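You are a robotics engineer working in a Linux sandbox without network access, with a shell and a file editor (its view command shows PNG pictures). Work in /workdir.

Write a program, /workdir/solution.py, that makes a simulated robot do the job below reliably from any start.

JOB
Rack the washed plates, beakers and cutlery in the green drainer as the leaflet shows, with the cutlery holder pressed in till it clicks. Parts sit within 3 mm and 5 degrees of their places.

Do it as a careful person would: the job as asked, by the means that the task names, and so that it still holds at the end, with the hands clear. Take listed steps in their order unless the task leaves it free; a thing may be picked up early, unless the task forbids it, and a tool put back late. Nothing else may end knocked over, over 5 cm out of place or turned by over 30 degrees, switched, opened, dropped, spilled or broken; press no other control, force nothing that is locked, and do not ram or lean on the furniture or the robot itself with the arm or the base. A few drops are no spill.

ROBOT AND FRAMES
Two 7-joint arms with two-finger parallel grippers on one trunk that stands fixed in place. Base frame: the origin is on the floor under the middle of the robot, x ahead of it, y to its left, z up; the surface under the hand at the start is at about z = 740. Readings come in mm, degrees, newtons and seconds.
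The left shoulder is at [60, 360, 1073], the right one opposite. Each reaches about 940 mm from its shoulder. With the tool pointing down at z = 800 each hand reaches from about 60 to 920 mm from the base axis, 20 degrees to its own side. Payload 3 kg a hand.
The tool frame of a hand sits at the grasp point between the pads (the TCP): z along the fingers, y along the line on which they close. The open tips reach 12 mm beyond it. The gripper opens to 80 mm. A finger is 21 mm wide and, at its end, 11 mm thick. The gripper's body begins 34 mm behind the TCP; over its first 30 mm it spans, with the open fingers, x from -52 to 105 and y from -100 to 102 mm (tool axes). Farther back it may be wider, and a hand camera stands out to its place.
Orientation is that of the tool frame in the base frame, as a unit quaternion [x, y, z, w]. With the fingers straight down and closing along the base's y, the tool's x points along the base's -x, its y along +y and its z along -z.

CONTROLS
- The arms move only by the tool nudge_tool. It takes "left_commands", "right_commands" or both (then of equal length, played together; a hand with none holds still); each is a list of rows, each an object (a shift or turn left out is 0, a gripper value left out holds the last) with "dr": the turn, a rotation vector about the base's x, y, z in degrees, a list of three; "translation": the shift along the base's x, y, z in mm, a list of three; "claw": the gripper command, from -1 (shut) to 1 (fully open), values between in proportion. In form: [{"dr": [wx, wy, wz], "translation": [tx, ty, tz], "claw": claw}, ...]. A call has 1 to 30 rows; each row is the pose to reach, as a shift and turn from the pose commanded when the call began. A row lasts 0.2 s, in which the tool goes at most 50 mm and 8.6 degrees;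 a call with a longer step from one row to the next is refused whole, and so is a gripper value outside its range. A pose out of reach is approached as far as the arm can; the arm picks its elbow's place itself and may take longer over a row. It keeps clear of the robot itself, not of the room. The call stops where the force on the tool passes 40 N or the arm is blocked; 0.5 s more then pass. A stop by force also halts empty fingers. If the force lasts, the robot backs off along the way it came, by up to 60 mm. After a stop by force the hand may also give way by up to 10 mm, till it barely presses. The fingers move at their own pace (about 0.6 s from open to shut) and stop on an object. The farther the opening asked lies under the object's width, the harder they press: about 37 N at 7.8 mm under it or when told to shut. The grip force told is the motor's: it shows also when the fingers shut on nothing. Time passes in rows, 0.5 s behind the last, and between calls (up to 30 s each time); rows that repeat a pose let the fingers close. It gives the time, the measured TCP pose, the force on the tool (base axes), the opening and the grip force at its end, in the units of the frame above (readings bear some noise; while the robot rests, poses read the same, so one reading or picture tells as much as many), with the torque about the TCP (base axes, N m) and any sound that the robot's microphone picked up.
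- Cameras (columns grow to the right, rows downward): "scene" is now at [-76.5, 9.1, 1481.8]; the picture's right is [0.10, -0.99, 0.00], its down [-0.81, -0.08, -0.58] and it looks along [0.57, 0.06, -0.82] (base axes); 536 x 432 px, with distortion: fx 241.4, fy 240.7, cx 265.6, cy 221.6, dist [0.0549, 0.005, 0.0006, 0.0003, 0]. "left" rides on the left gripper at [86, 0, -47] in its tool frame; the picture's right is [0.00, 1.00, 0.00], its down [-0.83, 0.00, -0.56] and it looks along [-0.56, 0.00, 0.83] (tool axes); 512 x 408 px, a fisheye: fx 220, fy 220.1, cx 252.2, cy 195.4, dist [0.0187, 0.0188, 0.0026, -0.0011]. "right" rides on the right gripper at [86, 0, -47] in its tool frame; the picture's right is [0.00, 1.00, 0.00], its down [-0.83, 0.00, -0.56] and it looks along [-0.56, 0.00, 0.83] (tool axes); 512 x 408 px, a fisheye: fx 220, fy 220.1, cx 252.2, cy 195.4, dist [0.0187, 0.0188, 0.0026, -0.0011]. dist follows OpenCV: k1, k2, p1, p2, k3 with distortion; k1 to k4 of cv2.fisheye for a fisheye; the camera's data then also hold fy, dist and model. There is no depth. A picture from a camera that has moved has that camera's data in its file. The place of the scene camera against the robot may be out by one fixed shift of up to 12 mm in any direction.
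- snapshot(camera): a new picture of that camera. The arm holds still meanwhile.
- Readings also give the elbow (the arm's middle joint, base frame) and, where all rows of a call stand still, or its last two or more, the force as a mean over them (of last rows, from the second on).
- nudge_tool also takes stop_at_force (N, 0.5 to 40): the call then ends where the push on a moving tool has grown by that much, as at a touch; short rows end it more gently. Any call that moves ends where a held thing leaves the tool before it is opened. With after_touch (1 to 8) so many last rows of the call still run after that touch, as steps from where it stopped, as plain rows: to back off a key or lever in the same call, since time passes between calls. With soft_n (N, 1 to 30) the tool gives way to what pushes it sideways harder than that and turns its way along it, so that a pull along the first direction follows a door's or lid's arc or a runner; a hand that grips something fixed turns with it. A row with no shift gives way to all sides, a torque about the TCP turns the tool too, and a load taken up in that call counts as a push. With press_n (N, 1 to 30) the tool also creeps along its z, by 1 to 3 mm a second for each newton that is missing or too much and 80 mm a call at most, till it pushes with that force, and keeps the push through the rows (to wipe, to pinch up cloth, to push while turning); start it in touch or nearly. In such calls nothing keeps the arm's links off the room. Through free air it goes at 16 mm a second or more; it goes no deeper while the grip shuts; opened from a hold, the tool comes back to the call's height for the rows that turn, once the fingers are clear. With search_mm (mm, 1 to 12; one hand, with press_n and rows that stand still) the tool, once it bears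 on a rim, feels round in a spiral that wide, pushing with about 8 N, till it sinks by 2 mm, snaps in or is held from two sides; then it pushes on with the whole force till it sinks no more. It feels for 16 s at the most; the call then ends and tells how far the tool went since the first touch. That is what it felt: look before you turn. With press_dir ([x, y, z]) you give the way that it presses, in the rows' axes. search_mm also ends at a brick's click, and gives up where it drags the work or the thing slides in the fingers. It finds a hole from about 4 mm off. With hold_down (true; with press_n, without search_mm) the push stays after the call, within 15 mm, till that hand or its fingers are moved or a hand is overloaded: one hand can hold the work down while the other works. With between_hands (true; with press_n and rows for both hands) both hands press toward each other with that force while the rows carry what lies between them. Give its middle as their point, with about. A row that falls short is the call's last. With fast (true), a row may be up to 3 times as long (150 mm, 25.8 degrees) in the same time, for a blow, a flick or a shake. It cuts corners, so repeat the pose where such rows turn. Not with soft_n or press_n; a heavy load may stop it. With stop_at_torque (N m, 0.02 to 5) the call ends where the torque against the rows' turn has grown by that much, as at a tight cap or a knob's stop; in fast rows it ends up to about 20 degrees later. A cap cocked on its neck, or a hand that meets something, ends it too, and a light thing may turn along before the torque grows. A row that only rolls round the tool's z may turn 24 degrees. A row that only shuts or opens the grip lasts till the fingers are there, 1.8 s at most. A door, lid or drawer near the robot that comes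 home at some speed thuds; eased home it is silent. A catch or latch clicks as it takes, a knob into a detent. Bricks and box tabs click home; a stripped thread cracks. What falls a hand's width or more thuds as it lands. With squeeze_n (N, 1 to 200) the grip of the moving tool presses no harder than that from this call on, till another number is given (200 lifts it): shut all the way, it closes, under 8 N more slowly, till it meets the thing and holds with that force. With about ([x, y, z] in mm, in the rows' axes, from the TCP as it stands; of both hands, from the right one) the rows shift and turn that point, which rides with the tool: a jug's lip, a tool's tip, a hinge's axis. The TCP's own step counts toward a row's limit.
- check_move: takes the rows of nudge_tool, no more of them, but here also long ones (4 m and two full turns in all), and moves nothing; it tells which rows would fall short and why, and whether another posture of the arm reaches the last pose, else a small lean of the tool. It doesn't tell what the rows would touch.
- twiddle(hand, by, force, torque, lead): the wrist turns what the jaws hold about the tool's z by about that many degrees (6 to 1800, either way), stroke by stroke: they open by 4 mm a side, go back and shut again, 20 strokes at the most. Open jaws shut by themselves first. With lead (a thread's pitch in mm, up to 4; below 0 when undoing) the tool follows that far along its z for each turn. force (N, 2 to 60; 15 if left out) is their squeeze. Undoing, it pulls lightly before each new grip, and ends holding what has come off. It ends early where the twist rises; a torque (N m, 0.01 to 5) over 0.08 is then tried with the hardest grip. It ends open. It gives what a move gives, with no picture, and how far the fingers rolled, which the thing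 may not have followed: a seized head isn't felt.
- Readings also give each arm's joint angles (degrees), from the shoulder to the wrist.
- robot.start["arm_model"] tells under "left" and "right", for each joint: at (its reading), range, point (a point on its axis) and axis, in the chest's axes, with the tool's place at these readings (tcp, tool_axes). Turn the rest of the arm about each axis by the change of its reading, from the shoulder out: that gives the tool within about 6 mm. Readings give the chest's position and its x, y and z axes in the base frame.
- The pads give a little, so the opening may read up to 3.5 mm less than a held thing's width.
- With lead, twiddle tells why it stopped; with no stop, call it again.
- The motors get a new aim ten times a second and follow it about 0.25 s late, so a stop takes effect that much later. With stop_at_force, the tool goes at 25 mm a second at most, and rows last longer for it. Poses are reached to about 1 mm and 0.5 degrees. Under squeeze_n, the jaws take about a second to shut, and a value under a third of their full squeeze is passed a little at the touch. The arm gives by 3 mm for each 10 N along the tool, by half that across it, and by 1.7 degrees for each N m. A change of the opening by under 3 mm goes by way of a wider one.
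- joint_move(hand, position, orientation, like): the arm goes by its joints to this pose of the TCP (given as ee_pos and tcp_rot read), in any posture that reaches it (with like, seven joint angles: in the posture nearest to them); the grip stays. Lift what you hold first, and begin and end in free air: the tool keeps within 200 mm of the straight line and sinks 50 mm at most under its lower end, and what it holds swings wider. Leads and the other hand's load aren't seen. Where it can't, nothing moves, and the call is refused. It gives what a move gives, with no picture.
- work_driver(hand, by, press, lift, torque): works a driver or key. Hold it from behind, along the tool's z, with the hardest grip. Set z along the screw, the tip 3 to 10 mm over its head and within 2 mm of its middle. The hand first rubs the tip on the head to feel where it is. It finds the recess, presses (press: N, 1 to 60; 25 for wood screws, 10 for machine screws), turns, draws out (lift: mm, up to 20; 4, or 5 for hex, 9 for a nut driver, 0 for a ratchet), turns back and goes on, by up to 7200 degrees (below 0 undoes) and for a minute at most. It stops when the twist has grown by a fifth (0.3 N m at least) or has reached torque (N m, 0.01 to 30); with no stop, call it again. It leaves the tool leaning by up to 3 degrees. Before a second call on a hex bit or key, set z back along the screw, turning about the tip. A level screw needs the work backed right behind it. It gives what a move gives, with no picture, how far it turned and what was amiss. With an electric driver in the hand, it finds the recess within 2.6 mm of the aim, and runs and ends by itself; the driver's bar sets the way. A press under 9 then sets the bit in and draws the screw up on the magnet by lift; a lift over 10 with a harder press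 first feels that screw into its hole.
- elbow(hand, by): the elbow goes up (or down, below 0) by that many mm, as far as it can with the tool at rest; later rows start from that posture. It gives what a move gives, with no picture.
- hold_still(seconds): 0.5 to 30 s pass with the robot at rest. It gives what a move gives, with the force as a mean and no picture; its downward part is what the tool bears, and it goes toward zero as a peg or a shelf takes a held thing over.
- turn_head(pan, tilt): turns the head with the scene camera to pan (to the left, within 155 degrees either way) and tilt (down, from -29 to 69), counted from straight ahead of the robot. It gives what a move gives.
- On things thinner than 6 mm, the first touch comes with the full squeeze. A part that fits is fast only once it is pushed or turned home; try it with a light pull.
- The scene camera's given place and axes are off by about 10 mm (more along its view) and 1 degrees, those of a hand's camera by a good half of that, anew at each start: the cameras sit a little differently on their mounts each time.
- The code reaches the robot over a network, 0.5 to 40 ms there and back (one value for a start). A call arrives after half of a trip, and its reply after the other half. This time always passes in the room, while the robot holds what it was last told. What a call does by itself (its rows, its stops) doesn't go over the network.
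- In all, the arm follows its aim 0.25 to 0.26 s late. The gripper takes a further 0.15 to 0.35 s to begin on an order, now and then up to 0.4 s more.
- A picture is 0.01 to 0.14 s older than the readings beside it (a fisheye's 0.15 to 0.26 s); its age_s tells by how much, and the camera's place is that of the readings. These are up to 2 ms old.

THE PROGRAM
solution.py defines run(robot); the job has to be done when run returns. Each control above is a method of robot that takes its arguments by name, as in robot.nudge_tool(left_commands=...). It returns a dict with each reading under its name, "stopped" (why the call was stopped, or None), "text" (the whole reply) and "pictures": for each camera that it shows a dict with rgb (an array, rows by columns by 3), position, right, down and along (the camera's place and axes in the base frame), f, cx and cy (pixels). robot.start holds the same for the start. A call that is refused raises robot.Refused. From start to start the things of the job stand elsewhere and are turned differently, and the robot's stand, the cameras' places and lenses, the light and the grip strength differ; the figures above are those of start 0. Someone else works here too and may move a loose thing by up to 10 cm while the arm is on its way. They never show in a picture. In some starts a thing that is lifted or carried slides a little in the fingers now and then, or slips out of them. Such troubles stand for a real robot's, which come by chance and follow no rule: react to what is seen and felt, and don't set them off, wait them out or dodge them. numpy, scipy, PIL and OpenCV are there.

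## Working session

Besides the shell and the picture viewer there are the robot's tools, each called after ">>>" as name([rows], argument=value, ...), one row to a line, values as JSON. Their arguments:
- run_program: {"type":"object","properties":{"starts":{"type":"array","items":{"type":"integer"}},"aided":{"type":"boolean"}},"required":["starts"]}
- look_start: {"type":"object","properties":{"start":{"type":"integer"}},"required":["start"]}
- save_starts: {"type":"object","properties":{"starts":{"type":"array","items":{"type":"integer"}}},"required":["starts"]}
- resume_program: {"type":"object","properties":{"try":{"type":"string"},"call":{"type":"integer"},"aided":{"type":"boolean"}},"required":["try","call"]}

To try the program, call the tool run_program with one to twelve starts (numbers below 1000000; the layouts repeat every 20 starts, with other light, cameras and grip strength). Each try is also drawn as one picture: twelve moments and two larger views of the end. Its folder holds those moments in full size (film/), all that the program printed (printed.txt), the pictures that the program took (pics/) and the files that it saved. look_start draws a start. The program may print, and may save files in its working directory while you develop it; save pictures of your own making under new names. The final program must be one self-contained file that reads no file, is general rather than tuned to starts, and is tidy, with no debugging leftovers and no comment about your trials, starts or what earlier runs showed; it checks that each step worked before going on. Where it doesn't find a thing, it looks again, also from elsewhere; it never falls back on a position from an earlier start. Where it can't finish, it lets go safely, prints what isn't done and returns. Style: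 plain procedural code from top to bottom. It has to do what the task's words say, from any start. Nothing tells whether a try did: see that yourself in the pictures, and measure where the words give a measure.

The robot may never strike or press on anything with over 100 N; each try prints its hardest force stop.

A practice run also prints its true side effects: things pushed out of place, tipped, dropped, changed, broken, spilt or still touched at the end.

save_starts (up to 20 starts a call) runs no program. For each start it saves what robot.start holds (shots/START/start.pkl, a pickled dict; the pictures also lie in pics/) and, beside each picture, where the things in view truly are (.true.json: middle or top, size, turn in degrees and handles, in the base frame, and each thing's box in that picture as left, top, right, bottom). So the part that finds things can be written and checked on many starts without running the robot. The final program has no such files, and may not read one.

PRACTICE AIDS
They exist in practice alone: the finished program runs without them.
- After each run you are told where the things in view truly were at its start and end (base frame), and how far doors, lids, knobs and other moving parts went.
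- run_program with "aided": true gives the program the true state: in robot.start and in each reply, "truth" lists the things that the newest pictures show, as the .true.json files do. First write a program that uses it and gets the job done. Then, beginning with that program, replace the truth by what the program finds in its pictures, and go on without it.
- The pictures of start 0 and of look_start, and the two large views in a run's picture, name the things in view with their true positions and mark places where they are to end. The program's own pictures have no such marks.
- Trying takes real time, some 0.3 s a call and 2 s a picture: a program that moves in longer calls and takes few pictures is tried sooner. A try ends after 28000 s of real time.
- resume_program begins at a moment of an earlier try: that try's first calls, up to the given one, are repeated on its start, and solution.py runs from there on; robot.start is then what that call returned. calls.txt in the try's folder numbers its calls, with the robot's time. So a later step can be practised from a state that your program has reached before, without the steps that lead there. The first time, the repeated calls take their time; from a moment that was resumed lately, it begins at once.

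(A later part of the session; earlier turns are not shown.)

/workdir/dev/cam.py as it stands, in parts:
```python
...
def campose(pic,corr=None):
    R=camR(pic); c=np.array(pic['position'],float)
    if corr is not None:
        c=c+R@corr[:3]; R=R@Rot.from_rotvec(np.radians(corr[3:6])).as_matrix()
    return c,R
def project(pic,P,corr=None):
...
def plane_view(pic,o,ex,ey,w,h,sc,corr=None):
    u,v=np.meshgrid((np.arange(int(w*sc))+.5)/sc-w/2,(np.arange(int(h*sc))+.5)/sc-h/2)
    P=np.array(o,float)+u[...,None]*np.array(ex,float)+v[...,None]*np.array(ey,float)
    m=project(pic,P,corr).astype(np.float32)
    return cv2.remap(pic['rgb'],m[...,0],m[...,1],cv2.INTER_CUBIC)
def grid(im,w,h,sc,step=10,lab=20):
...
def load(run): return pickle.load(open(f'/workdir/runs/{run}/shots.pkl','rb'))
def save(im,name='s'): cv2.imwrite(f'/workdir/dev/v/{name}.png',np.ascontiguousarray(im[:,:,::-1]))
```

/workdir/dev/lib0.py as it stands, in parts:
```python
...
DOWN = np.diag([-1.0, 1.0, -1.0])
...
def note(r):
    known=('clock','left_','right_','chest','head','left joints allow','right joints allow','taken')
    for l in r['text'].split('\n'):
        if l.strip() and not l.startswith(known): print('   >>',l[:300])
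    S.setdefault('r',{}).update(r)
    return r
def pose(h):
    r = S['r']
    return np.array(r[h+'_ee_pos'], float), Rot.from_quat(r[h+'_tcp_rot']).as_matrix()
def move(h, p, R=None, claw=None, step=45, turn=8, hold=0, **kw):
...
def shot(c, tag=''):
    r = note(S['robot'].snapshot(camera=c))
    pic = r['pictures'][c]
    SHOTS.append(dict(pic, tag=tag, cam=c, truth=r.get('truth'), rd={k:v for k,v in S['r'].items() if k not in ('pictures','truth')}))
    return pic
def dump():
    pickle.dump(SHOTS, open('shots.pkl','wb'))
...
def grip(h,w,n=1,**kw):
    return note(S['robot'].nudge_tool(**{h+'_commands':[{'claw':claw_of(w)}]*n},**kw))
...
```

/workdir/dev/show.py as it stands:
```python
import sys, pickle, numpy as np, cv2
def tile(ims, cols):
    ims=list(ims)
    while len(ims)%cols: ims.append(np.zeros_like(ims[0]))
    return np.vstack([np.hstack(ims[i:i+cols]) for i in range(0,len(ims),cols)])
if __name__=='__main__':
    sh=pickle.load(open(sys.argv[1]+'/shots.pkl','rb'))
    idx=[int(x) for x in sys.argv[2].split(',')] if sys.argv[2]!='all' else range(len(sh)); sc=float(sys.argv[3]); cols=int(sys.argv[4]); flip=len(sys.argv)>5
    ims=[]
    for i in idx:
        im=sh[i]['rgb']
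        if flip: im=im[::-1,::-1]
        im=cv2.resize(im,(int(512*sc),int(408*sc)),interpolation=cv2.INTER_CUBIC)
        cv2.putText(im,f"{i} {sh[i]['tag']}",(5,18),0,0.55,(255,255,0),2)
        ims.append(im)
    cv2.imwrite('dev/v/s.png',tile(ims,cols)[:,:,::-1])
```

View /workdir/dev/v/s.png

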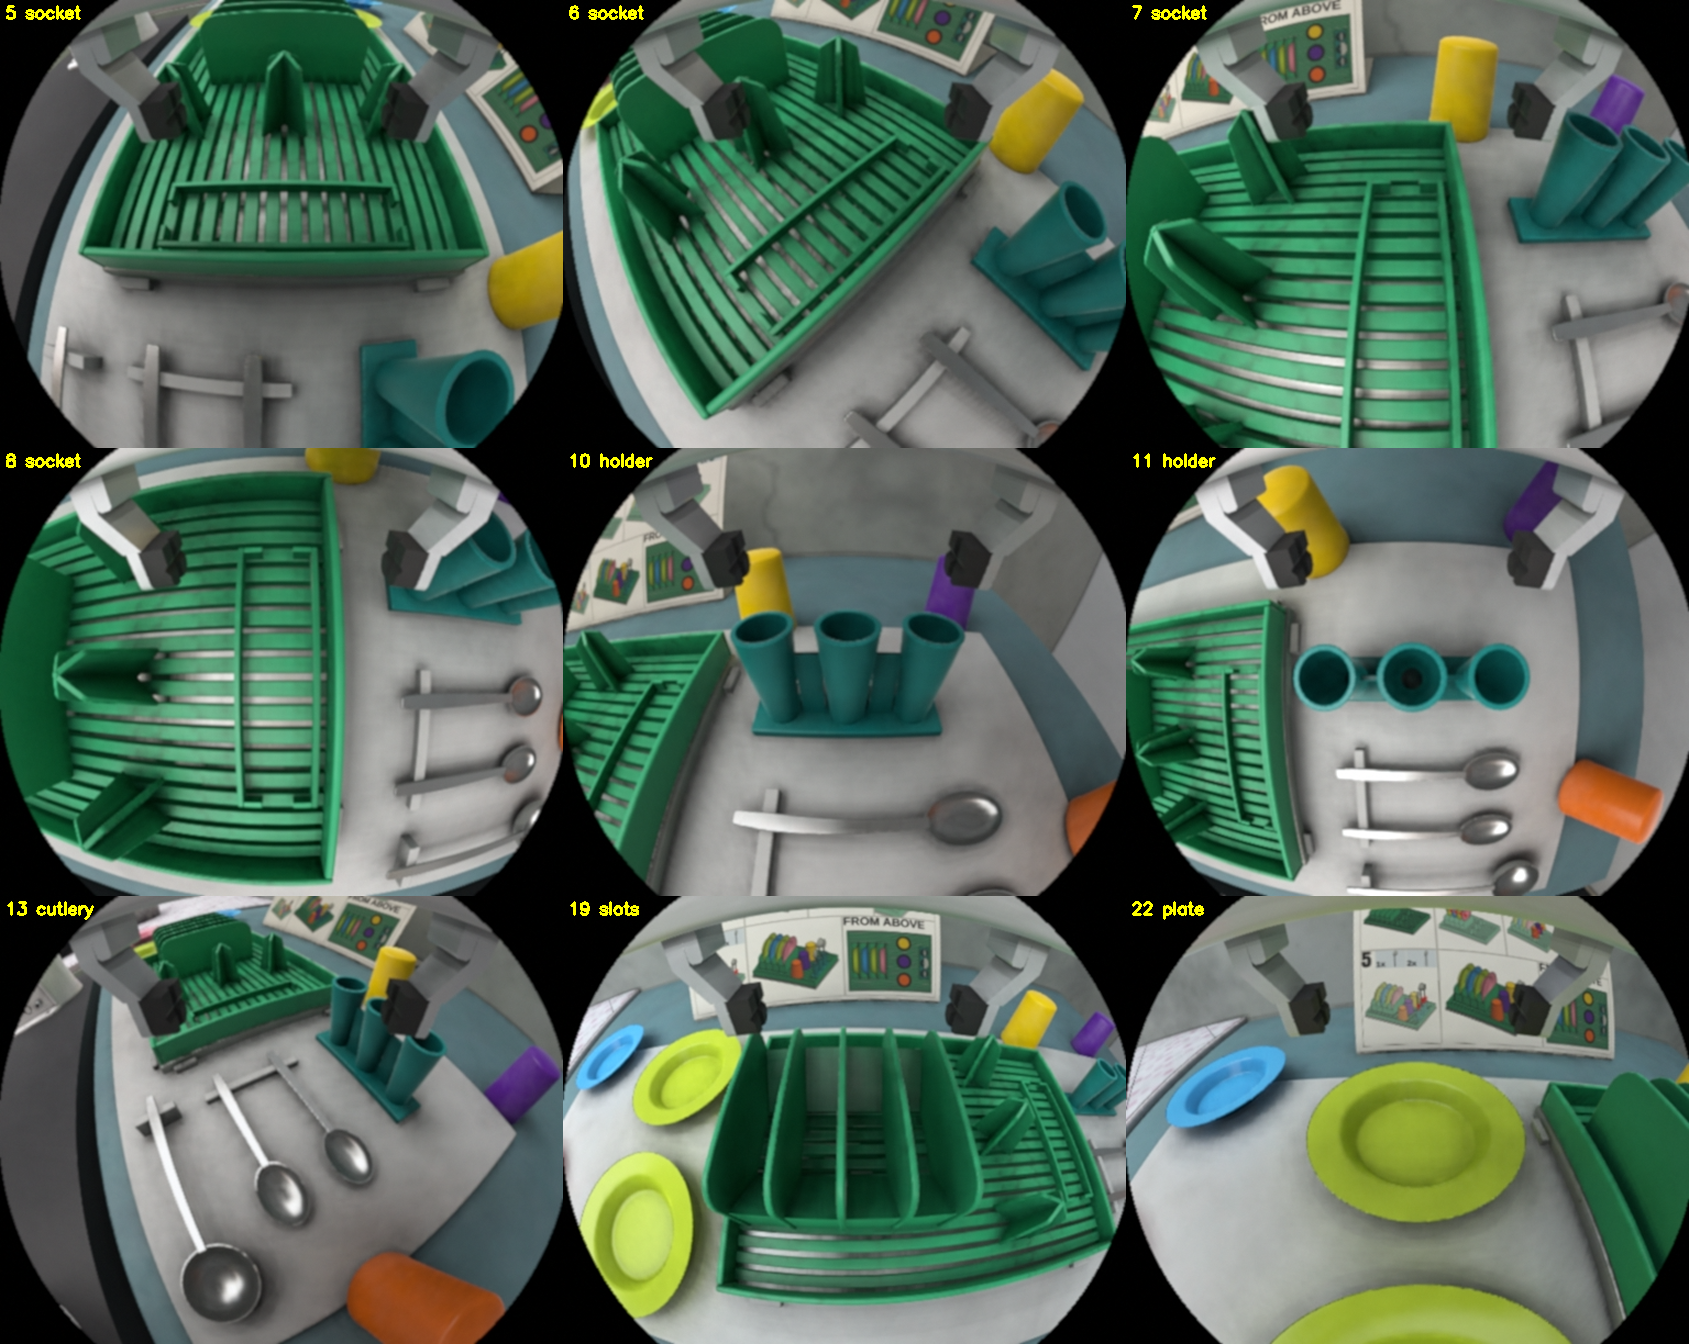

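```bash
cd /workdir/dev; cat > calib0.py <<'EOF'
from cam import *
from scipy.optimize import least_squares
from scipy.ndimage import map_coordinates, gaussian_filter1d
np.set_printoptions(precision=2,suppress=True,linewidth=160)
sh=load('009_start0')
def seg(a,b,n): return np.linspace(a,b,n)
def model(g):
    hx,hy,zr=g[0],g[1],g[2]
    P=[];T=[];K=[]
    for a,b in [((hx,-hy),(hx,hy)),((hx,hy),(-hx,hy)),((-hx,hy),(-hx,-hy)),((-hx,-hy),(hx,-hy))]:
        a=np.array([*a,zr]);b=np.array([*b,zr]); t=(b-a)/np.linalg.norm(b-a)
        for s in np.linspace(.04,.96,24): P.append(a+(b-a)*s);T.append(t);K.append(0)
    for i in range(5):
        for x in np.linspace(-50,50,11): P.append([x,g[3]-i*g[4],g[5]]);T.append([1,0,0]);K.append(1)
    return np.array(P),np.array(T),np.array(K)
def find(pic,P,T,K,corr,reach):
    uv=project(pic,P,corr); t=project(pic,P+T,corr)-uv; t/=np.linalg.norm(t,axis=1)[:,None]; n=np.stack([-t[:,1],t[:,0]],1)
    s=np.arange(-reach-3,reach+3.01,.25); q=uv[:,None]+n[:,None]*s[None,:,None]
    im=pic['rgb'].astype(float)
    ch=[sum(map_coordinates(im[...,c],[q[...,1]+t[:,1:2]*o,q[...,0]+t[:,0:1]*o],order=1) for o in (-1,0,1))/3 for c in range(3)]
    e=-gaussian_filter1d(ch[1]-ch[0],3,axis=1,order=1)*4
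    r=-gaussian_filter1d(ch[1],5,axis=1,order=2)*16
    f=np.where(K[:,None]==0,e,r); f[:,:12]=0; f[:,-12:]=0
    i=f.argmax(1); a=np.arange(len(P)); i=np.clip(i,1,len(s)-2)
    d=s[i]+.25*(f[a,i-1]-f[a,i+1])/(2*(f[a,i-1]-2*f[a,i]+f[a,i+1])-1e-9)
    ok=(f[a,i]>np.where(K==0,10,4))&(np.abs(d)<reach-.3)&(np.hypot(uv[:,0]-252,uv[:,1]-195)<235)&(uv[:,1]<370)
    return uv+n*d[:,None],n,ok
views=[0,1,2,3,4,14,15,16,17,18]
x=np.r_[np.zeros(12),405,25,0, 120,165,785,157,37,837]
def unpack(x,pic): 
    P,T,K=model(x[15:]); R=Rot.from_euler('z',x[14],degrees=True).as_matrix()
    return P@R.T+[x[12],x[13],0],T@R.T,K,(x[:6] if pic['cam']=='right' else x[6:12])
for reach in (14,10,6,4,3,2,2):
    obs=[find(sh[v],*unpack(x,sh[v]),reach) for v in views]
    def res(x):
        out=[]
        for v,(q,n,ok) in zip(views,obs):
            P,T,K,c=unpack(x,sh[v]); 
            if reach>8: ok=ok&(K==0)
            out.append(((project(sh[v],P,c)-q)*n).sum(1)[ok])
        return np.concatenate(out+[(x[18:]-[157,37,837])*1e-3]+([(x[15:17]-[120,165])*30] if reach>5 else []))
    o=least_squares(res,x,loss='cauchy',f_scale=max(.3,reach/8)); x=o.x
    print(reach,len(o.fun),np.median(np.abs(o.fun)),x)
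np.save('x0.npy',x)
ims=[]
for v in (0,2,4,18):
    im=cv2.resize(sh[v]['rgb'],None,fx=1.5,fy=1.5); P,T,K,c=unpack(x,sh[v]); q,n,ok=obs[views.index(v)]
    for u,k in zip(project(sh[v],P,c),ok): cv2.circle(im,tuple(((u+.5)*1.5-.5).round().astype(int)),1,(255,0,0) if k else (0,0,255),-1)
    ims.append(im)
from show import tile
save(tile(ims,2))
EOF
python3 calib0.py
```

```text
14 911 0.2757563203972434 [  0.92  -2.98   7.27   0.24  -0.24   0.63   5.93  -4.94   0.64  -0.12  -0.25   1.07 405.24  24.28  -0.79 119.98 165.01 786.15 157.    37.   837.  ]
10 883 0.26115726975712755 [  1.07  -2.81   7.36   0.29  -0.26   0.54   5.88  -4.79   0.62  -0.08  -0.24   1.   405.22  24.28  -0.7  119.98 165.01 786.08 157.    37.   837.  ]
6 1321 0.2429957426826925 [ -0.83  -1.88   7.03   0.43   0.05   0.14   4.65  -6.97   0.18  -0.4   -0.03   0.54 405.14  24.66  -0.21 120.   165.47 786.4  152.51  34.56 838.69]
4 1366 0.18991150409378965 [ -0.88  -1.91   7.61   0.42   0.04  -0.01   4.42  -7.31   0.65  -0.45  -0.     0.41 405.01  24.77  -0.08 119.62 165.15 786.69 152.13  34.47 838.31]
3 1366 0.16464200054110995 [ -0.81  -2.     7.83   0.4    0.    -0.06   4.35  -7.32   0.83  -0.44  -0.     0.37 404.86  24.78  -0.04 119.39 164.96 786.94 152.01  34.45 838.16]
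2 1349 0.15221722860829273 [ -0.74  -2.05   8.34   0.39  -0.02  -0.07   4.38  -7.24   1.35  -0.42  -0.01   0.36 404.75  24.8   -0.04 119.05 164.6  787.09 151.69  34.38 838.02]
2 1349 0.15173918009394222 [ -0.74  -2.05   8.31   0.39  -0.02  -0.07   4.38  -7.24   1.31  -0.42  -0.01   0.36 404.75  24.8   -0.04 119.07 164.62 787.09 151.71  34.39 838.03]
```

View /workdir/dev/v/s.png

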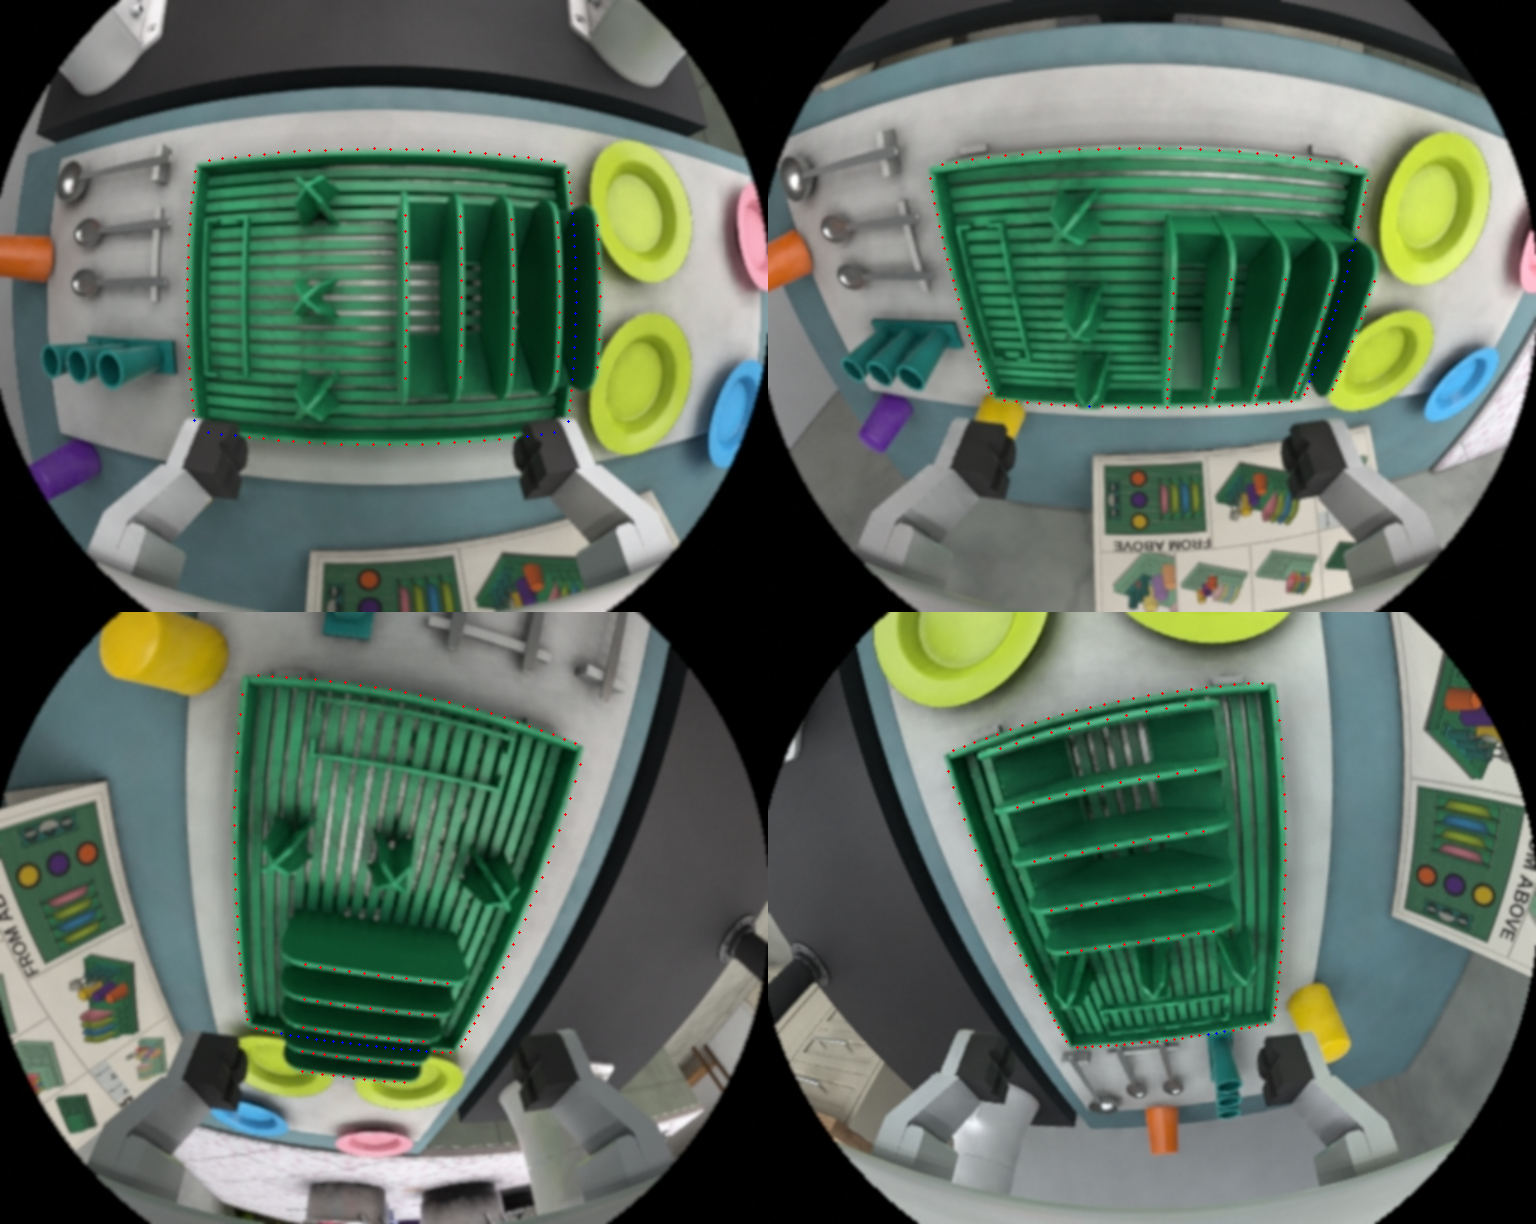

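```bash
cd /workdir/dev; cat > m1.py <<'EOF'
from cam import *
from show import tile
sh=load('009_start0'); x=np.load('x0.npy'); C={'right':x[:6],'left':x[6:12]}
def pv(i,o,w,h,sc,ex=(1,0,0),ey=(0,-1,0),S=None,step=10,lab=20):
    s=(S or sh)[i]; return grid(plane_view(s,o,ex,ey,w,h,sc,C[s['cam']]),w,h,sc,step,lab)
if __name__=='__main__':
    a=pv(8,(405,25-135,775),160,70,5); b=pv(5,(405,25-135,775),160,70,5); c=pv(7,(405,25-135,775),160,70,5); d=pv(6,(405,25-135,775),160,70,5)
    s4=load('004_start0')
    e=pv(10,(405,25-45,810),240,50,800/240,S=s4); f=pv(0,(405,25-45,810),240,50,800/240)
    g=pv(11,(465,-240,825),160,60,5,ex=(0,-1,0),ey=(-1,0,0)); h=pv(10,(465,-240,790),160,100,5,ex=(0,-1,0),ey=(0,0,-1))
    L=np.vstack([a,b,e,f,g]); R=np.vstack([c,d,h]); R=np.vstack([R,np.zeros((L.shape[0]-R.shape[0],800,3),np.uint8)])
    save(np.hstack([L,R]))
EOF
python3 m1.py
```

```text
(no output)
```

View /workdir/dev/v/s.png

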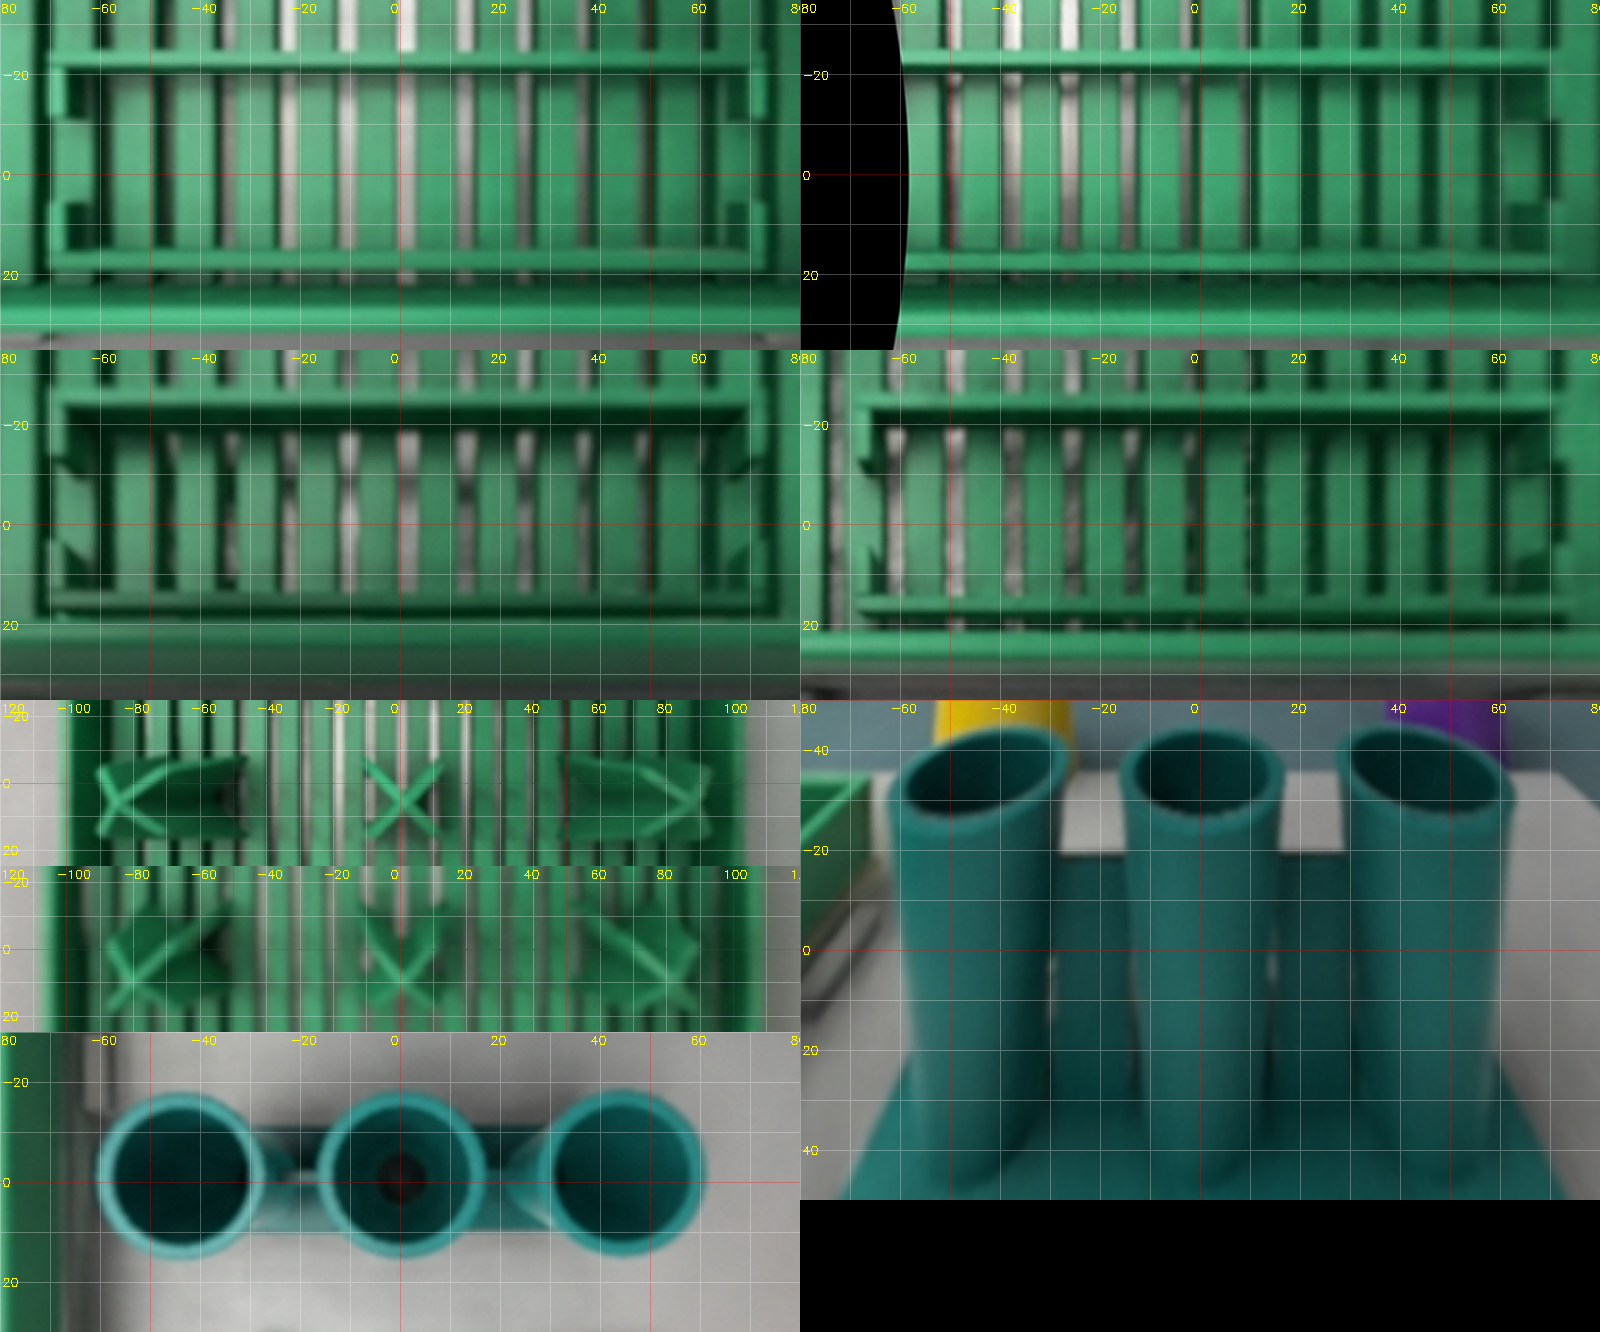

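```bash
cd /workdir/dev; cat > calib1.py <<'EOF'
from cam import *
from scipy.optimize import least_squares
from scipy.ndimage import map_coordinates, gaussian_filter1d
np.set_printoptions(precision=2,suppress=True,linewidth=160)
sh=load('009_start0')+load('004_start0')[8:12]
def model(g):
    hx,hy,zr=g[0],g[1],g[2]
    P=[];T=[];K=[]
    for a,b in [((hx,-hy),(hx,hy)),((hx,hy),(-hx,hy)),((-hx,hy),(-hx,-hy)),((-hx,-hy),(hx,-hy))]:
        a=np.array([*a,zr]);b=np.array([*b,zr]); t=(b-a)/np.linalg.norm(b-a)
        for s in np.linspace(.04,.96,24): P.append(a+(b-a)*s);T.append(t);K.append(0)
    for i in range(5):
        for x in np.linspace(-50,50,11): P.append([x,g[3]-i*g[4],g[5]]);T.append([1,0,0]);K.append(1)
    for sg in (-1,1):
        for x in np.linspace(-55,55,11): P.append([x,g[8]+sg*g[9],g[10]]);T.append([1,0,0]);K.append(2)
    return np.array(P),np.array(T),np.array(K)
def normals(pic,P,T,corr):
    uv=project(pic,P,corr); t=project(pic,P+T,corr)-uv; t/=np.linalg.norm(t,axis=1)[:,None]; return uv,t,np.stack([-t[:,1],t[:,0]],1)
def find(pic,P,T,K,corr,reach):
    uv,t,n=normals(pic,P,T,corr)
    s=np.arange(-reach-3,reach+3.01,.25); q=uv[:,None]+n[:,None]*s[None,:,None]
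    im=pic['rgb'].astype(float)
    ch=[sum(map_coordinates(im[...,c],[q[...,1]+t[:,1:2]*o,q[...,0]+t[:,0:1]*o],order=1) for o in (-1,0,1))/3 for c in range(3)]
    e=-gaussian_filter1d(ch[1]-ch[0],3,axis=1,order=1)*4
    r=-gaussian_filter1d(ch[1],6,axis=1,order=2)*16
    f=np.where(K[:,None]==0,e,r); f[:,:12]=0; f[:,-12:]=0
    i=f.argmax(1); a=np.arange(len(P)); i=np.clip(i,1,len(s)-2)
    d=s[i]+.25*(f[a,i-1]-f[a,i+1])/(2*(f[a,i-1]-2*f[a,i]+f[a,i+1])-1e-9)
    ok=(f[a,i]>np.where(K==0,10,3))&(np.abs(d)<reach-.3)&(np.hypot(uv[:,0]-252,uv[:,1]-195)<235)&(uv[:,1]<370)&(uv[:,1]>6)
    c,_=campose(pic,corr); out=np.cross(T,[0,0,1]); v=(P-c)/np.linalg.norm(P-c,axis=1)[:,None]
    ok&=(K!=0)|((v*out).sum(1)>.15)
    ok&=(K==0)|(np.abs((v*out).sum(1))<.6)
    return uv+n*d[:,None],n,ok
views=[0,1,2,3,4,5,6,7,8,14,15,16,17,18,19,20,23,24,25,26]
x=np.r_[np.load('x0.npy'),0.5,0,-132,19.3,780]
def unpack(x,pic): 
    P,T,K=model(x[15:]); R=Rot.from_euler('z',x[14],degrees=True).as_matrix()
    return P@R.T+[x[12],x[13],0],T@R.T,K,(x[:6] if pic['cam']=='right' else x[6:12])
for reach in (4,4,3,3,3):
    obs=[find(sh[v],*unpack(x,sh[v]),reach) for v in views]
    def res(x,split=False):
        out=[]
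        for v,(q,n,ok) in zip(views,obs):
            P,T,K,c=unpack(x,sh[v]); dist=np.linalg.norm(P-sh[v]['position'],axis=1)
            r=((project(sh[v],P,c)-q)*n).sum(1)+(K==0)*(x[21]*230/dist+x[22])
            out.append(r[ok] if not split else [np.round(np.median(r[ok&m]),2) if (ok&m).sum()>4 else np.nan for m in [np.arange(len(K))//24==j for j in range(4)]+[K==1,K==2]])
        return np.array(out) if split else np.concatenate(out)
    o=least_squares(res,x,loss='cauchy',f_scale=.4); x=o.x
print(len(o.fun),np.median(np.abs(o.fun)));print(x[:6],x[6:12],x[12:15]);print(x[15:])
print(np.c_[views,res(x,True)])
np.save('x1.npy',x)
EOF
python3 calib1.py
```

```text
2201 0.20842452437586556
[-0.81 -2.77 11.2   0.27  0.07 -0.21] [ 4.1  -7.47  4.18 -0.52  0.1   0.2 ] [405.32  25.12   0.16]
[ 117.21  162.32  786.36  149.79   33.97  837.69    0.58    0.13 -132.5    19.16  778.21]
[[ 0.   -0.24 -0.3   0.09  0.11  0.12  0.12]
 [ 1.   -0.1   0.02  0.33  0.05  0.2   0.19]
 [ 2.    0.24 -0.08   nan  0.07 -0.15  0.07]
 [ 3.   -0.16  1.21  0.43 -0.19 -0.51 -0.22]
 [ 4.   -0.38 -0.25  0.55   nan   nan -0.17]
 [ 5.   -0.24   nan  0.34   nan   nan  0.3 ]
 [ 6.   -0.18   nan -0.25   nan   nan  0.25]
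 [ 7.   -0.06   nan   nan -0.05   nan -0.52]
 [ 8.     nan   nan  0.1   0.18   nan  0.36]
 [14.    0.6  -0.08 -0.56  0.17 -0.02  0.14]
 [15.    0.51  1.78 -0.62  0.14 -0.02  0.09]
 [16.    0.14 -0.1    nan  0.08  0.06  0.05]
 [17.    0.07  0.4  -0.23 -0.44 -0.05 -0.37]
 [18.    0.42   nan -0.52 -0.64 -0.14   nan]
 [19.    0.03  0.11 -0.21 -0.38  0.08   nan]
 [20.    0.44   nan -0.2  -0.    0.05   nan]
 [23.    0.   -0.13  0.1  -0.11 -0.21 -0.05]
 [24.   -0.77   nan  0.7   0.    0.21   nan]
 [25.   -0.14   nan  0.17  0.22  0.54  0.33]
 [26.   -0.1    nan -0.05 -0.47   nan -0.17]]
```

```bash
cd /workdir/dev; cat > calib2.py <<'EOF'
exec(open('calib1.py').read().split('for reach in')[0])
x=np.load('x1.npy')
obs=[find(sh[v],*unpack(x,sh[v]),3) for v in views]
def viaTCP(s):
    h=s['cam']; p=np.array(s['rd'][h+'_ee_pos']); R=Rot.from_quat(s['rd'][h+'_tcp_rot']).as_matrix()
    CR=np.array([[0,1,0],[-.8272,0,-.562],[-.562,0,.8272]]).T; M=R@CR
    return dict(s,position=p+R@[86,0,-47],right=M[:,0],down=M[:,1],along=M[:,2])
for mode in ('cam','tcp','intr','tcp+intr'):
    S=[viaTCP(s) if 'tcp' in mode else s for s in sh]
    def res(y):
        out=[]; x=y[:26]
        for v,(q,n,ok) in zip(views,obs):
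            s=S[v]
            if 'intr' in mode:
                k=y[26:30] if s['cam']=='right' else y[30:34]
                s=dict(s,f=s['f']+k[0],fy=s['fy']+k[0],cx=s['cx']+k[1],cy=s['cy']+k[2],dist=np.array(s['dist'])+[k[3]/100,0,0,0])
            P,T,K,c=unpack(x,s); dist=np.linalg.norm(P-s['position'],axis=1)
            r=((project(s,P,c)-q)*n).sum(1)+(K==0)*(x[21]*230/dist+x[22])
            out.append(r[ok])
        return np.concatenate(out+[y[26:]*1e-3])
    o=least_squares(res,np.r_[x,np.zeros(8)],loss='cauchy',f_scale=.4); y=o.x
    print(mode,o.cost,np.median(np.abs(o.fun)));print(y[:6],y[6:12],y[12:15]);print(y[15:26],y[26:])
EOF
python3 calib2.py
```

```text
cam 82.34518819495932 0.20763467844283168
[-0.81 -2.77 11.2   0.27  0.07 -0.21] [ 4.1  -7.47  4.18 -0.52  0.1   0.2 ] [405.32  25.12   0.16]
[ 117.21  162.32  786.36  149.79   33.97  837.69    0.58    0.13 -132.5    19.16  778.21] [0. 0. 0. 0. 0. 0. 0. 0.]
tcp 67.69108595833477 0.17934993087445772
[-0.07 -2.56 12.75  0.21 -0.08 -0.05] [ 4.6  -7.67  4.26 -0.61 -0.05  0.31] [404.84  25.24  -0.  ]
[ 115.77  160.91  785.53  150.11   34.04  836.51    1.69    0.28 -132.25   19.11  778.05] [0. 0. 0. 0. 0. 0. 0. 0.]
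intr 76.88172867909458 0.1951064566140748
[-1.06 -2.74 12.12  0.13 -0.4  -0.15] [ 4.1  -7.71  4.3  -0.16 -0.34  0.24] [405.38  25.23   0.1 ]
[ 114.42  159.66  783.93  149.71   33.97  837.74    3.92    0.49 -132.7    19.14  778.36] [-1.42 -2.1   0.58  0.59 -0.58 -1.68 -1.61  0.47]
tcp+intr 64.39967076495644 0.16161632918989044
[-0.12 -2.4  13.64  0.08 -0.17 -0.05] [ 4.66 -7.85  4.58 -0.27 -0.35  0.32] [404.86  25.24   0.  ]
[ 114.23  159.4   784.2   150.16   34.04  836.64    3.4     0.69 -132.34   19.09  778.37] [-1.44 -0.39  0.59  0.52 -0.8  -1.13 -1.45  0.37]
```

```bash
cd /workdir; cat > dev/t5.py <<'EOF'
def run(robot):
    S['robot']=robot; note(robot.start)
    move('left',[500,400,1050],DOWN)
    h='right'
    for w in (80,60,40,20,0):
        grip(h,w,n=2); shot(h,f'open{w}'); S['r']
    for w in (80,40,0):
        grip('left',w,n=2); shot('left',f'open{w}')
    D=np.array([405,25,0.])
    def probe(name,x,y,z0,z1):
        p=D+[x,y,z0+12]
        cur=pose(h)[0]; move(h,[cur[0],cur[1],max(cur[2],880)],DOWN)
        move(h,[p[0],p[1],880],DOWN); 
        errs=[]
        for k in range(3):
            move(h,p,DOWN,hold=0); q,R=pose(h); errs.append(np.r_[q-p,Rot.from_matrix(R@DOWN.T).as_rotvec(degrees=True)].round(1))
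        move(h,D+[x,y,z1+12],DOWN,stop_at_force=2,step=1.5)
        r=note(robot.hold_still(seconds=0.5))
        print(name,'tip z',round(r[h+'_ee_pos'][2]-12,1),r[h+'_force'],*errs)
    probe('board',60,-200,760,745)
    probe('rim',-90,-170,797,775)
    probe('floor',-88,-95,780,760)
    probe('socket',0,-108,790,765)
    probe('peg',0,-50,835,800)
    probe('divider',0,14,848,830)
    move(h,[450,-200,1000],DOWN)
    dump()
EOF
cat dev/lib0.py dev/t5.py | sed "s/print('   >>',l\[:300\])/print('   >>',l[:60])/" > solution.py
```

```text
(no output)
```

>>> run_program(starts=[0])

```text
start 0: the program ran to its end; ended at 57 s after 60 calls; force stops 6, the hardest at 50 N; side effects: none; picture: runs/010_start0/film.png
truly, at the start (base frame, mm): small plate middle [315.0, 295.0, 763.0], turned -90.0 degrees; small plate middle [561.0, 502.0, 763.0], turned 109.0 degrees; small plate middle [495.0, 295.0, 763.0], turned -90.0 degrees; small plate middle [322.0, 549.0, 763.0], turned -2.0 degrees; beaker middle [358.0, -415.0, 787.0], turned 136.0 degrees; beaker middle [615.0, -359.0, 781.0], turned 126.0 degrees; beaker middle [581.0, -156.0, 791.0], turned 21.0 degrees; rice spoon middle [390.0, -255.0, 755.0], turned 27.0 degrees; rice spoon middle [333.0, -255.0, 755.0], turned 27.0 degrees; small ladle middle [270.0, -273.0, 761.0], turned 101.0 degrees; cutlery holder middle [465.0, -240.0, 788.0], turned -179.0 degrees; drainer leaflet middle [761.0, 165.0, 873.0], turned -86.0 degrees; dish drainer middle [405.0, 25.0, 794.0], turned -90.0 degrees; long draining board middle [405.0, 90.0, 754.0], turned -90.0 degrees
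truly, at the end (base frame, mm): small plate middle [315.0, 295.0, 763.0], turned -90.0 degrees; small plate middle [561.0, 502.0, 763.0], turned 109.0 degrees; small plate middle [495.0, 295.0, 763.0], turned -90.0 degrees; small plate middle [322.0, 549.0, 763.0], turned -2.0 degrees; beaker middle [358.0, -415.0, 787.0], turned 136.0 degrees; beaker middle [615.0, -359.0, 781.0], turned 126.0 degrees; beaker middle [581.0, -156.0, 791.0], turned 21.0 degrees; rice spoon middle [390.0, -255.0, 755.0], turned 27.0 degrees; rice spoon middle [333.0, -255.0, 755.0], turned 27.0 degrees; small ladle middle [270.0, -273.0, 761.0], turned 101.0 degrees; cutlery holder middle [464.0, -246.0, 788.0], turned 177.0 degrees; dish drainer middle [405.0, 25.0, 794.0], turned -90.0 degrees; long draining board middle [405.0, 90.0, 754.0], turned -90.0 degrees; drainer leaflet middle [761.0, 165.0, 873.0], turned -86.0 degrees
the hardest at 45 N
   >> stopped in row 9 (right hand): the force on the tool changed
   >> stops so far: 3, the hardest at 45 N
rim tip z 788.1 [0.3, -0.4, 0.4] [ 0.7  0.7 -0.9 -0.5  0.2 -0.2] [-0.4  0.5  0.1  0.2  0.2 -0.2] [ 0.1  0.1  0.3  0.2 -0.3  0.3]
   >> stops so far: 3, the hardest at 45 N
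   >> stops so far: 3, the hardest at 45 N
   >> stops so far: 4, the hardest at 45 N
   >> stopped in row 2 (right hand): the force on the tool passed 
   >> stops so far: 4, the hardest at 45 N
   >> stops so far: 5, the hardest at 50 N
   >> stopped in row 1 (right hand): the force on the tool passed 
   >> stops so far: 5, the hardest at 50 N
   >> stopped in row 1 (right hand): the force on the tool changed
   >> stops so far: 5, the hardest at 50 N
floor tip z 789.0 [0.3, -0.7, 0.2] [ 3.   1.6 10.9 -0.1 -0.1  0.2] [ 3.7  3.2  8.7  1.9 -1.  -0.2] [ 3.5  3.8  9.   2.6 -0.9 -0.2]
   >> stops so far: 5, the hardest at 50 N
   >> stops so far: 5, the hardest at 50 N
   >> stops so far: 6, the hardest at 50 N
   >> stopped in row 2 (right hand): the force on the tool passed 
   >> stops so far: 6, the hardest at 50 N
   >> stops so far: 6, the hardest at 50 N
   >> stops so far: 6, the hardest at 50 N
   >> stopped in row 2 (right hand): the force on the tool changed
   >> stops so far: 6, the hardest at 50 N
socket tip z 792.9 [-1.4, -1.2, 3.7] [-1.9  0.6  2.9  0.   0.5  0.1] [-1.2  0.8  2.2  0.6 -0.3  0.5] [-1.1  0.8  2.2  0.5 -0.3  0.1]
   >> stops so far: 6, the hardest at 50 N
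   >> stops so far: 6, the hardest at 50 N
   >> stops so far: 6, the hardest at 50 N
   >> stops so far: 6, the hardest at 50 N
   >> stops so far: 6, the hardest at 50 N
   >> stops so far: 6, the hardest at 50 N
   >> stopped in row 6 (right hand): the force on the tool changed
   >> stops so far: 6, the hardest at 50 N
peg tip z 827.9 [-0.1, 0.7, 0.7] [-1.1 -0.4  0.6 -0.1 -0.2 -0.2] [ 1.4 -0.4  0.7 -0.1  0.5 -0.2] [-0.1  0.4 -0.4  0.5 -0.1  0.3]
   >> stops so far: 6, the hardest at 50 N
   >> stops so far: 6, the hardest at 50 N
   >> stops so far: 6, the hardest at 50 N
   >> stops so far: 6, the hardest at 50 N
   >> stops so far: 6, the hardest at 50 N
   >> stops so far: 6, the hardest at 50 N
   >> stopped in row 9 (right hand): the force on the tool changed
   >> stops so far: 6, the hardest at 50 N
divider tip z 838.0 [0.1, 0.0, 0.3] [-1.1  0.5  0.  -0.2 -0.1  0.3] [ 0.5  0.5  0.3  0.3 -0.1 -0.2] [-0.3 -0.7  0.2  0.  -0.1  0.2]
   >> stops so far: 6, the hardest at 50 N
```

```bash
cd /workdir; sed -i "s/known=('clock',/known=('stops so far','clock',/; s/print('   >>',l\[:300\])/print('   >>',l[:170])/" dev/lib0.py; cd dev; cat >> cam.py <<'EOF'
CR=np.array([[0,1,0],[-.8272,0,-.562],[-.562,0,.8272]]).T
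def tool(s,h=None):
    h=h or s['cam']; return np.array(s['rd'][h+'_ee_pos']), Rot.from_quat(s['rd'][h+'_tcp_rot']).as_matrix()
def viaTCP(s):
    if s['cam']=='scene': return s
    p,R=tool(s); M=R@CR
    return dict(s,position=p+R@[86,0,-47],right=M[:,0],down=M[:,1],along=M[:,2])
def load(run): return [viaTCP(s) for s in pickle.load(open(f'/workdir/runs/{run}/shots.pkl','rb'))]
EOF
python3 - <<'EOF'
from cam import *
from show import tile
C={'right':np.array([-0.07,-2.56,12,0.21,-0.08,-0.05]),'left':np.array([4.6,-7.67,4,-0.61,-0.05,0.31])}
sh=load('008_start0'); ims=[]
for i,dx in ((3,0),(13,0)):
    p,R=tool(sh[i],'left')
    ims.append(grid(plane_view(sh[i],p+R@[dx,0,0],(1,0,0),(0,0,-1),230,200,3.5,C['right']),230,200,3.5))
    print(sh[i]['position']-p)
save(tile(ims,2))
EOF
head -12 ../runs/010_start0/printed.txt
```

```text
[  -9.63779233 -225.69458109   99.99213941]
[ -10.93779233 -225.09458109  -46.50786059]
   >> stops so far: 1, the hardest at 40 N
   >> stopped in row 3 (right hand): the force on the tool passed 
   >> stops so far: 2, the hardest at 45 N
   >> stopped in row 2 (right hand): the force on the tool passed 
   >> stops so far: 3, the hardest at 45 N
   >> stopped in row 2 (right hand): the force on the tool passed 
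   >> stops so far: 3, the hardest at 45 N
   >> stopped in row 3 (right hand): the force on the tool changed
   >> stops so far: 3, the hardest at 45 N
board tip z 825.7 [-0.8, -0.5, 3.9] [ 0.3  0.4 65.  -0.2  0.1  0. ] [ 2.3  0.3 65.3 -0.3 -0.3  0. ] [ 4.5  2.  65.5 -0.6 -0.9 -0.2]
   >> stops so far: 3, the hardest at 45 N
   >> stops so far: 3, the hardest at 45 N
```

View /workdir/dev/v/s.png

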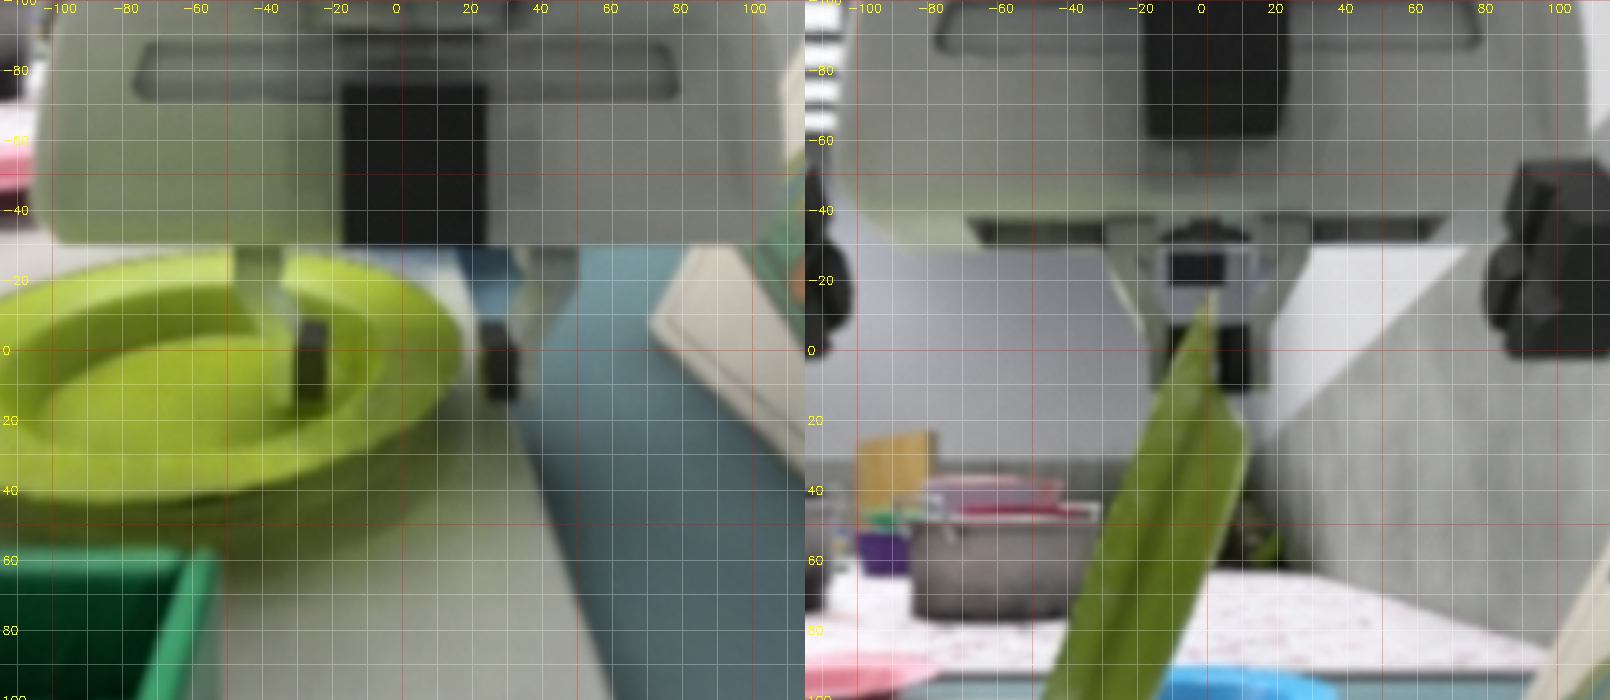

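```bash
cd /workdir
cd dev; python3 - <<'EOF'
from cam import *
from show import tile
import json
ims=[]
for i in range(20):
    d=pickle.load(open(f'../shots/{i}/start.pkl','rb'))
    t=[t for t in json.load(open(f'../shots/{i}/pics/000_scene.true.json'))['things'] if 'leaflet' in t['name']][0]
    Z=Rot.from_euler('z',t['yaw']+90,degrees=True).as_matrix()
    up=Z@[96.5,0,265]; up/=np.linalg.norm(up); rt=Z@[0,-1,0]
    foot=np.array([*t['centre'][:2],740])+Z@[-96.5,0,0]
    im=plane_view(d['pictures']['left'],foot+up*70+rt*70,rt,-up,320,160,1.25)
    cv2.putText(im,str(i),(3,16),0,.6,(255,0,0),2); ims.append(im)
save(tile(ims,4))
EOF
```

```text
(no output)
```

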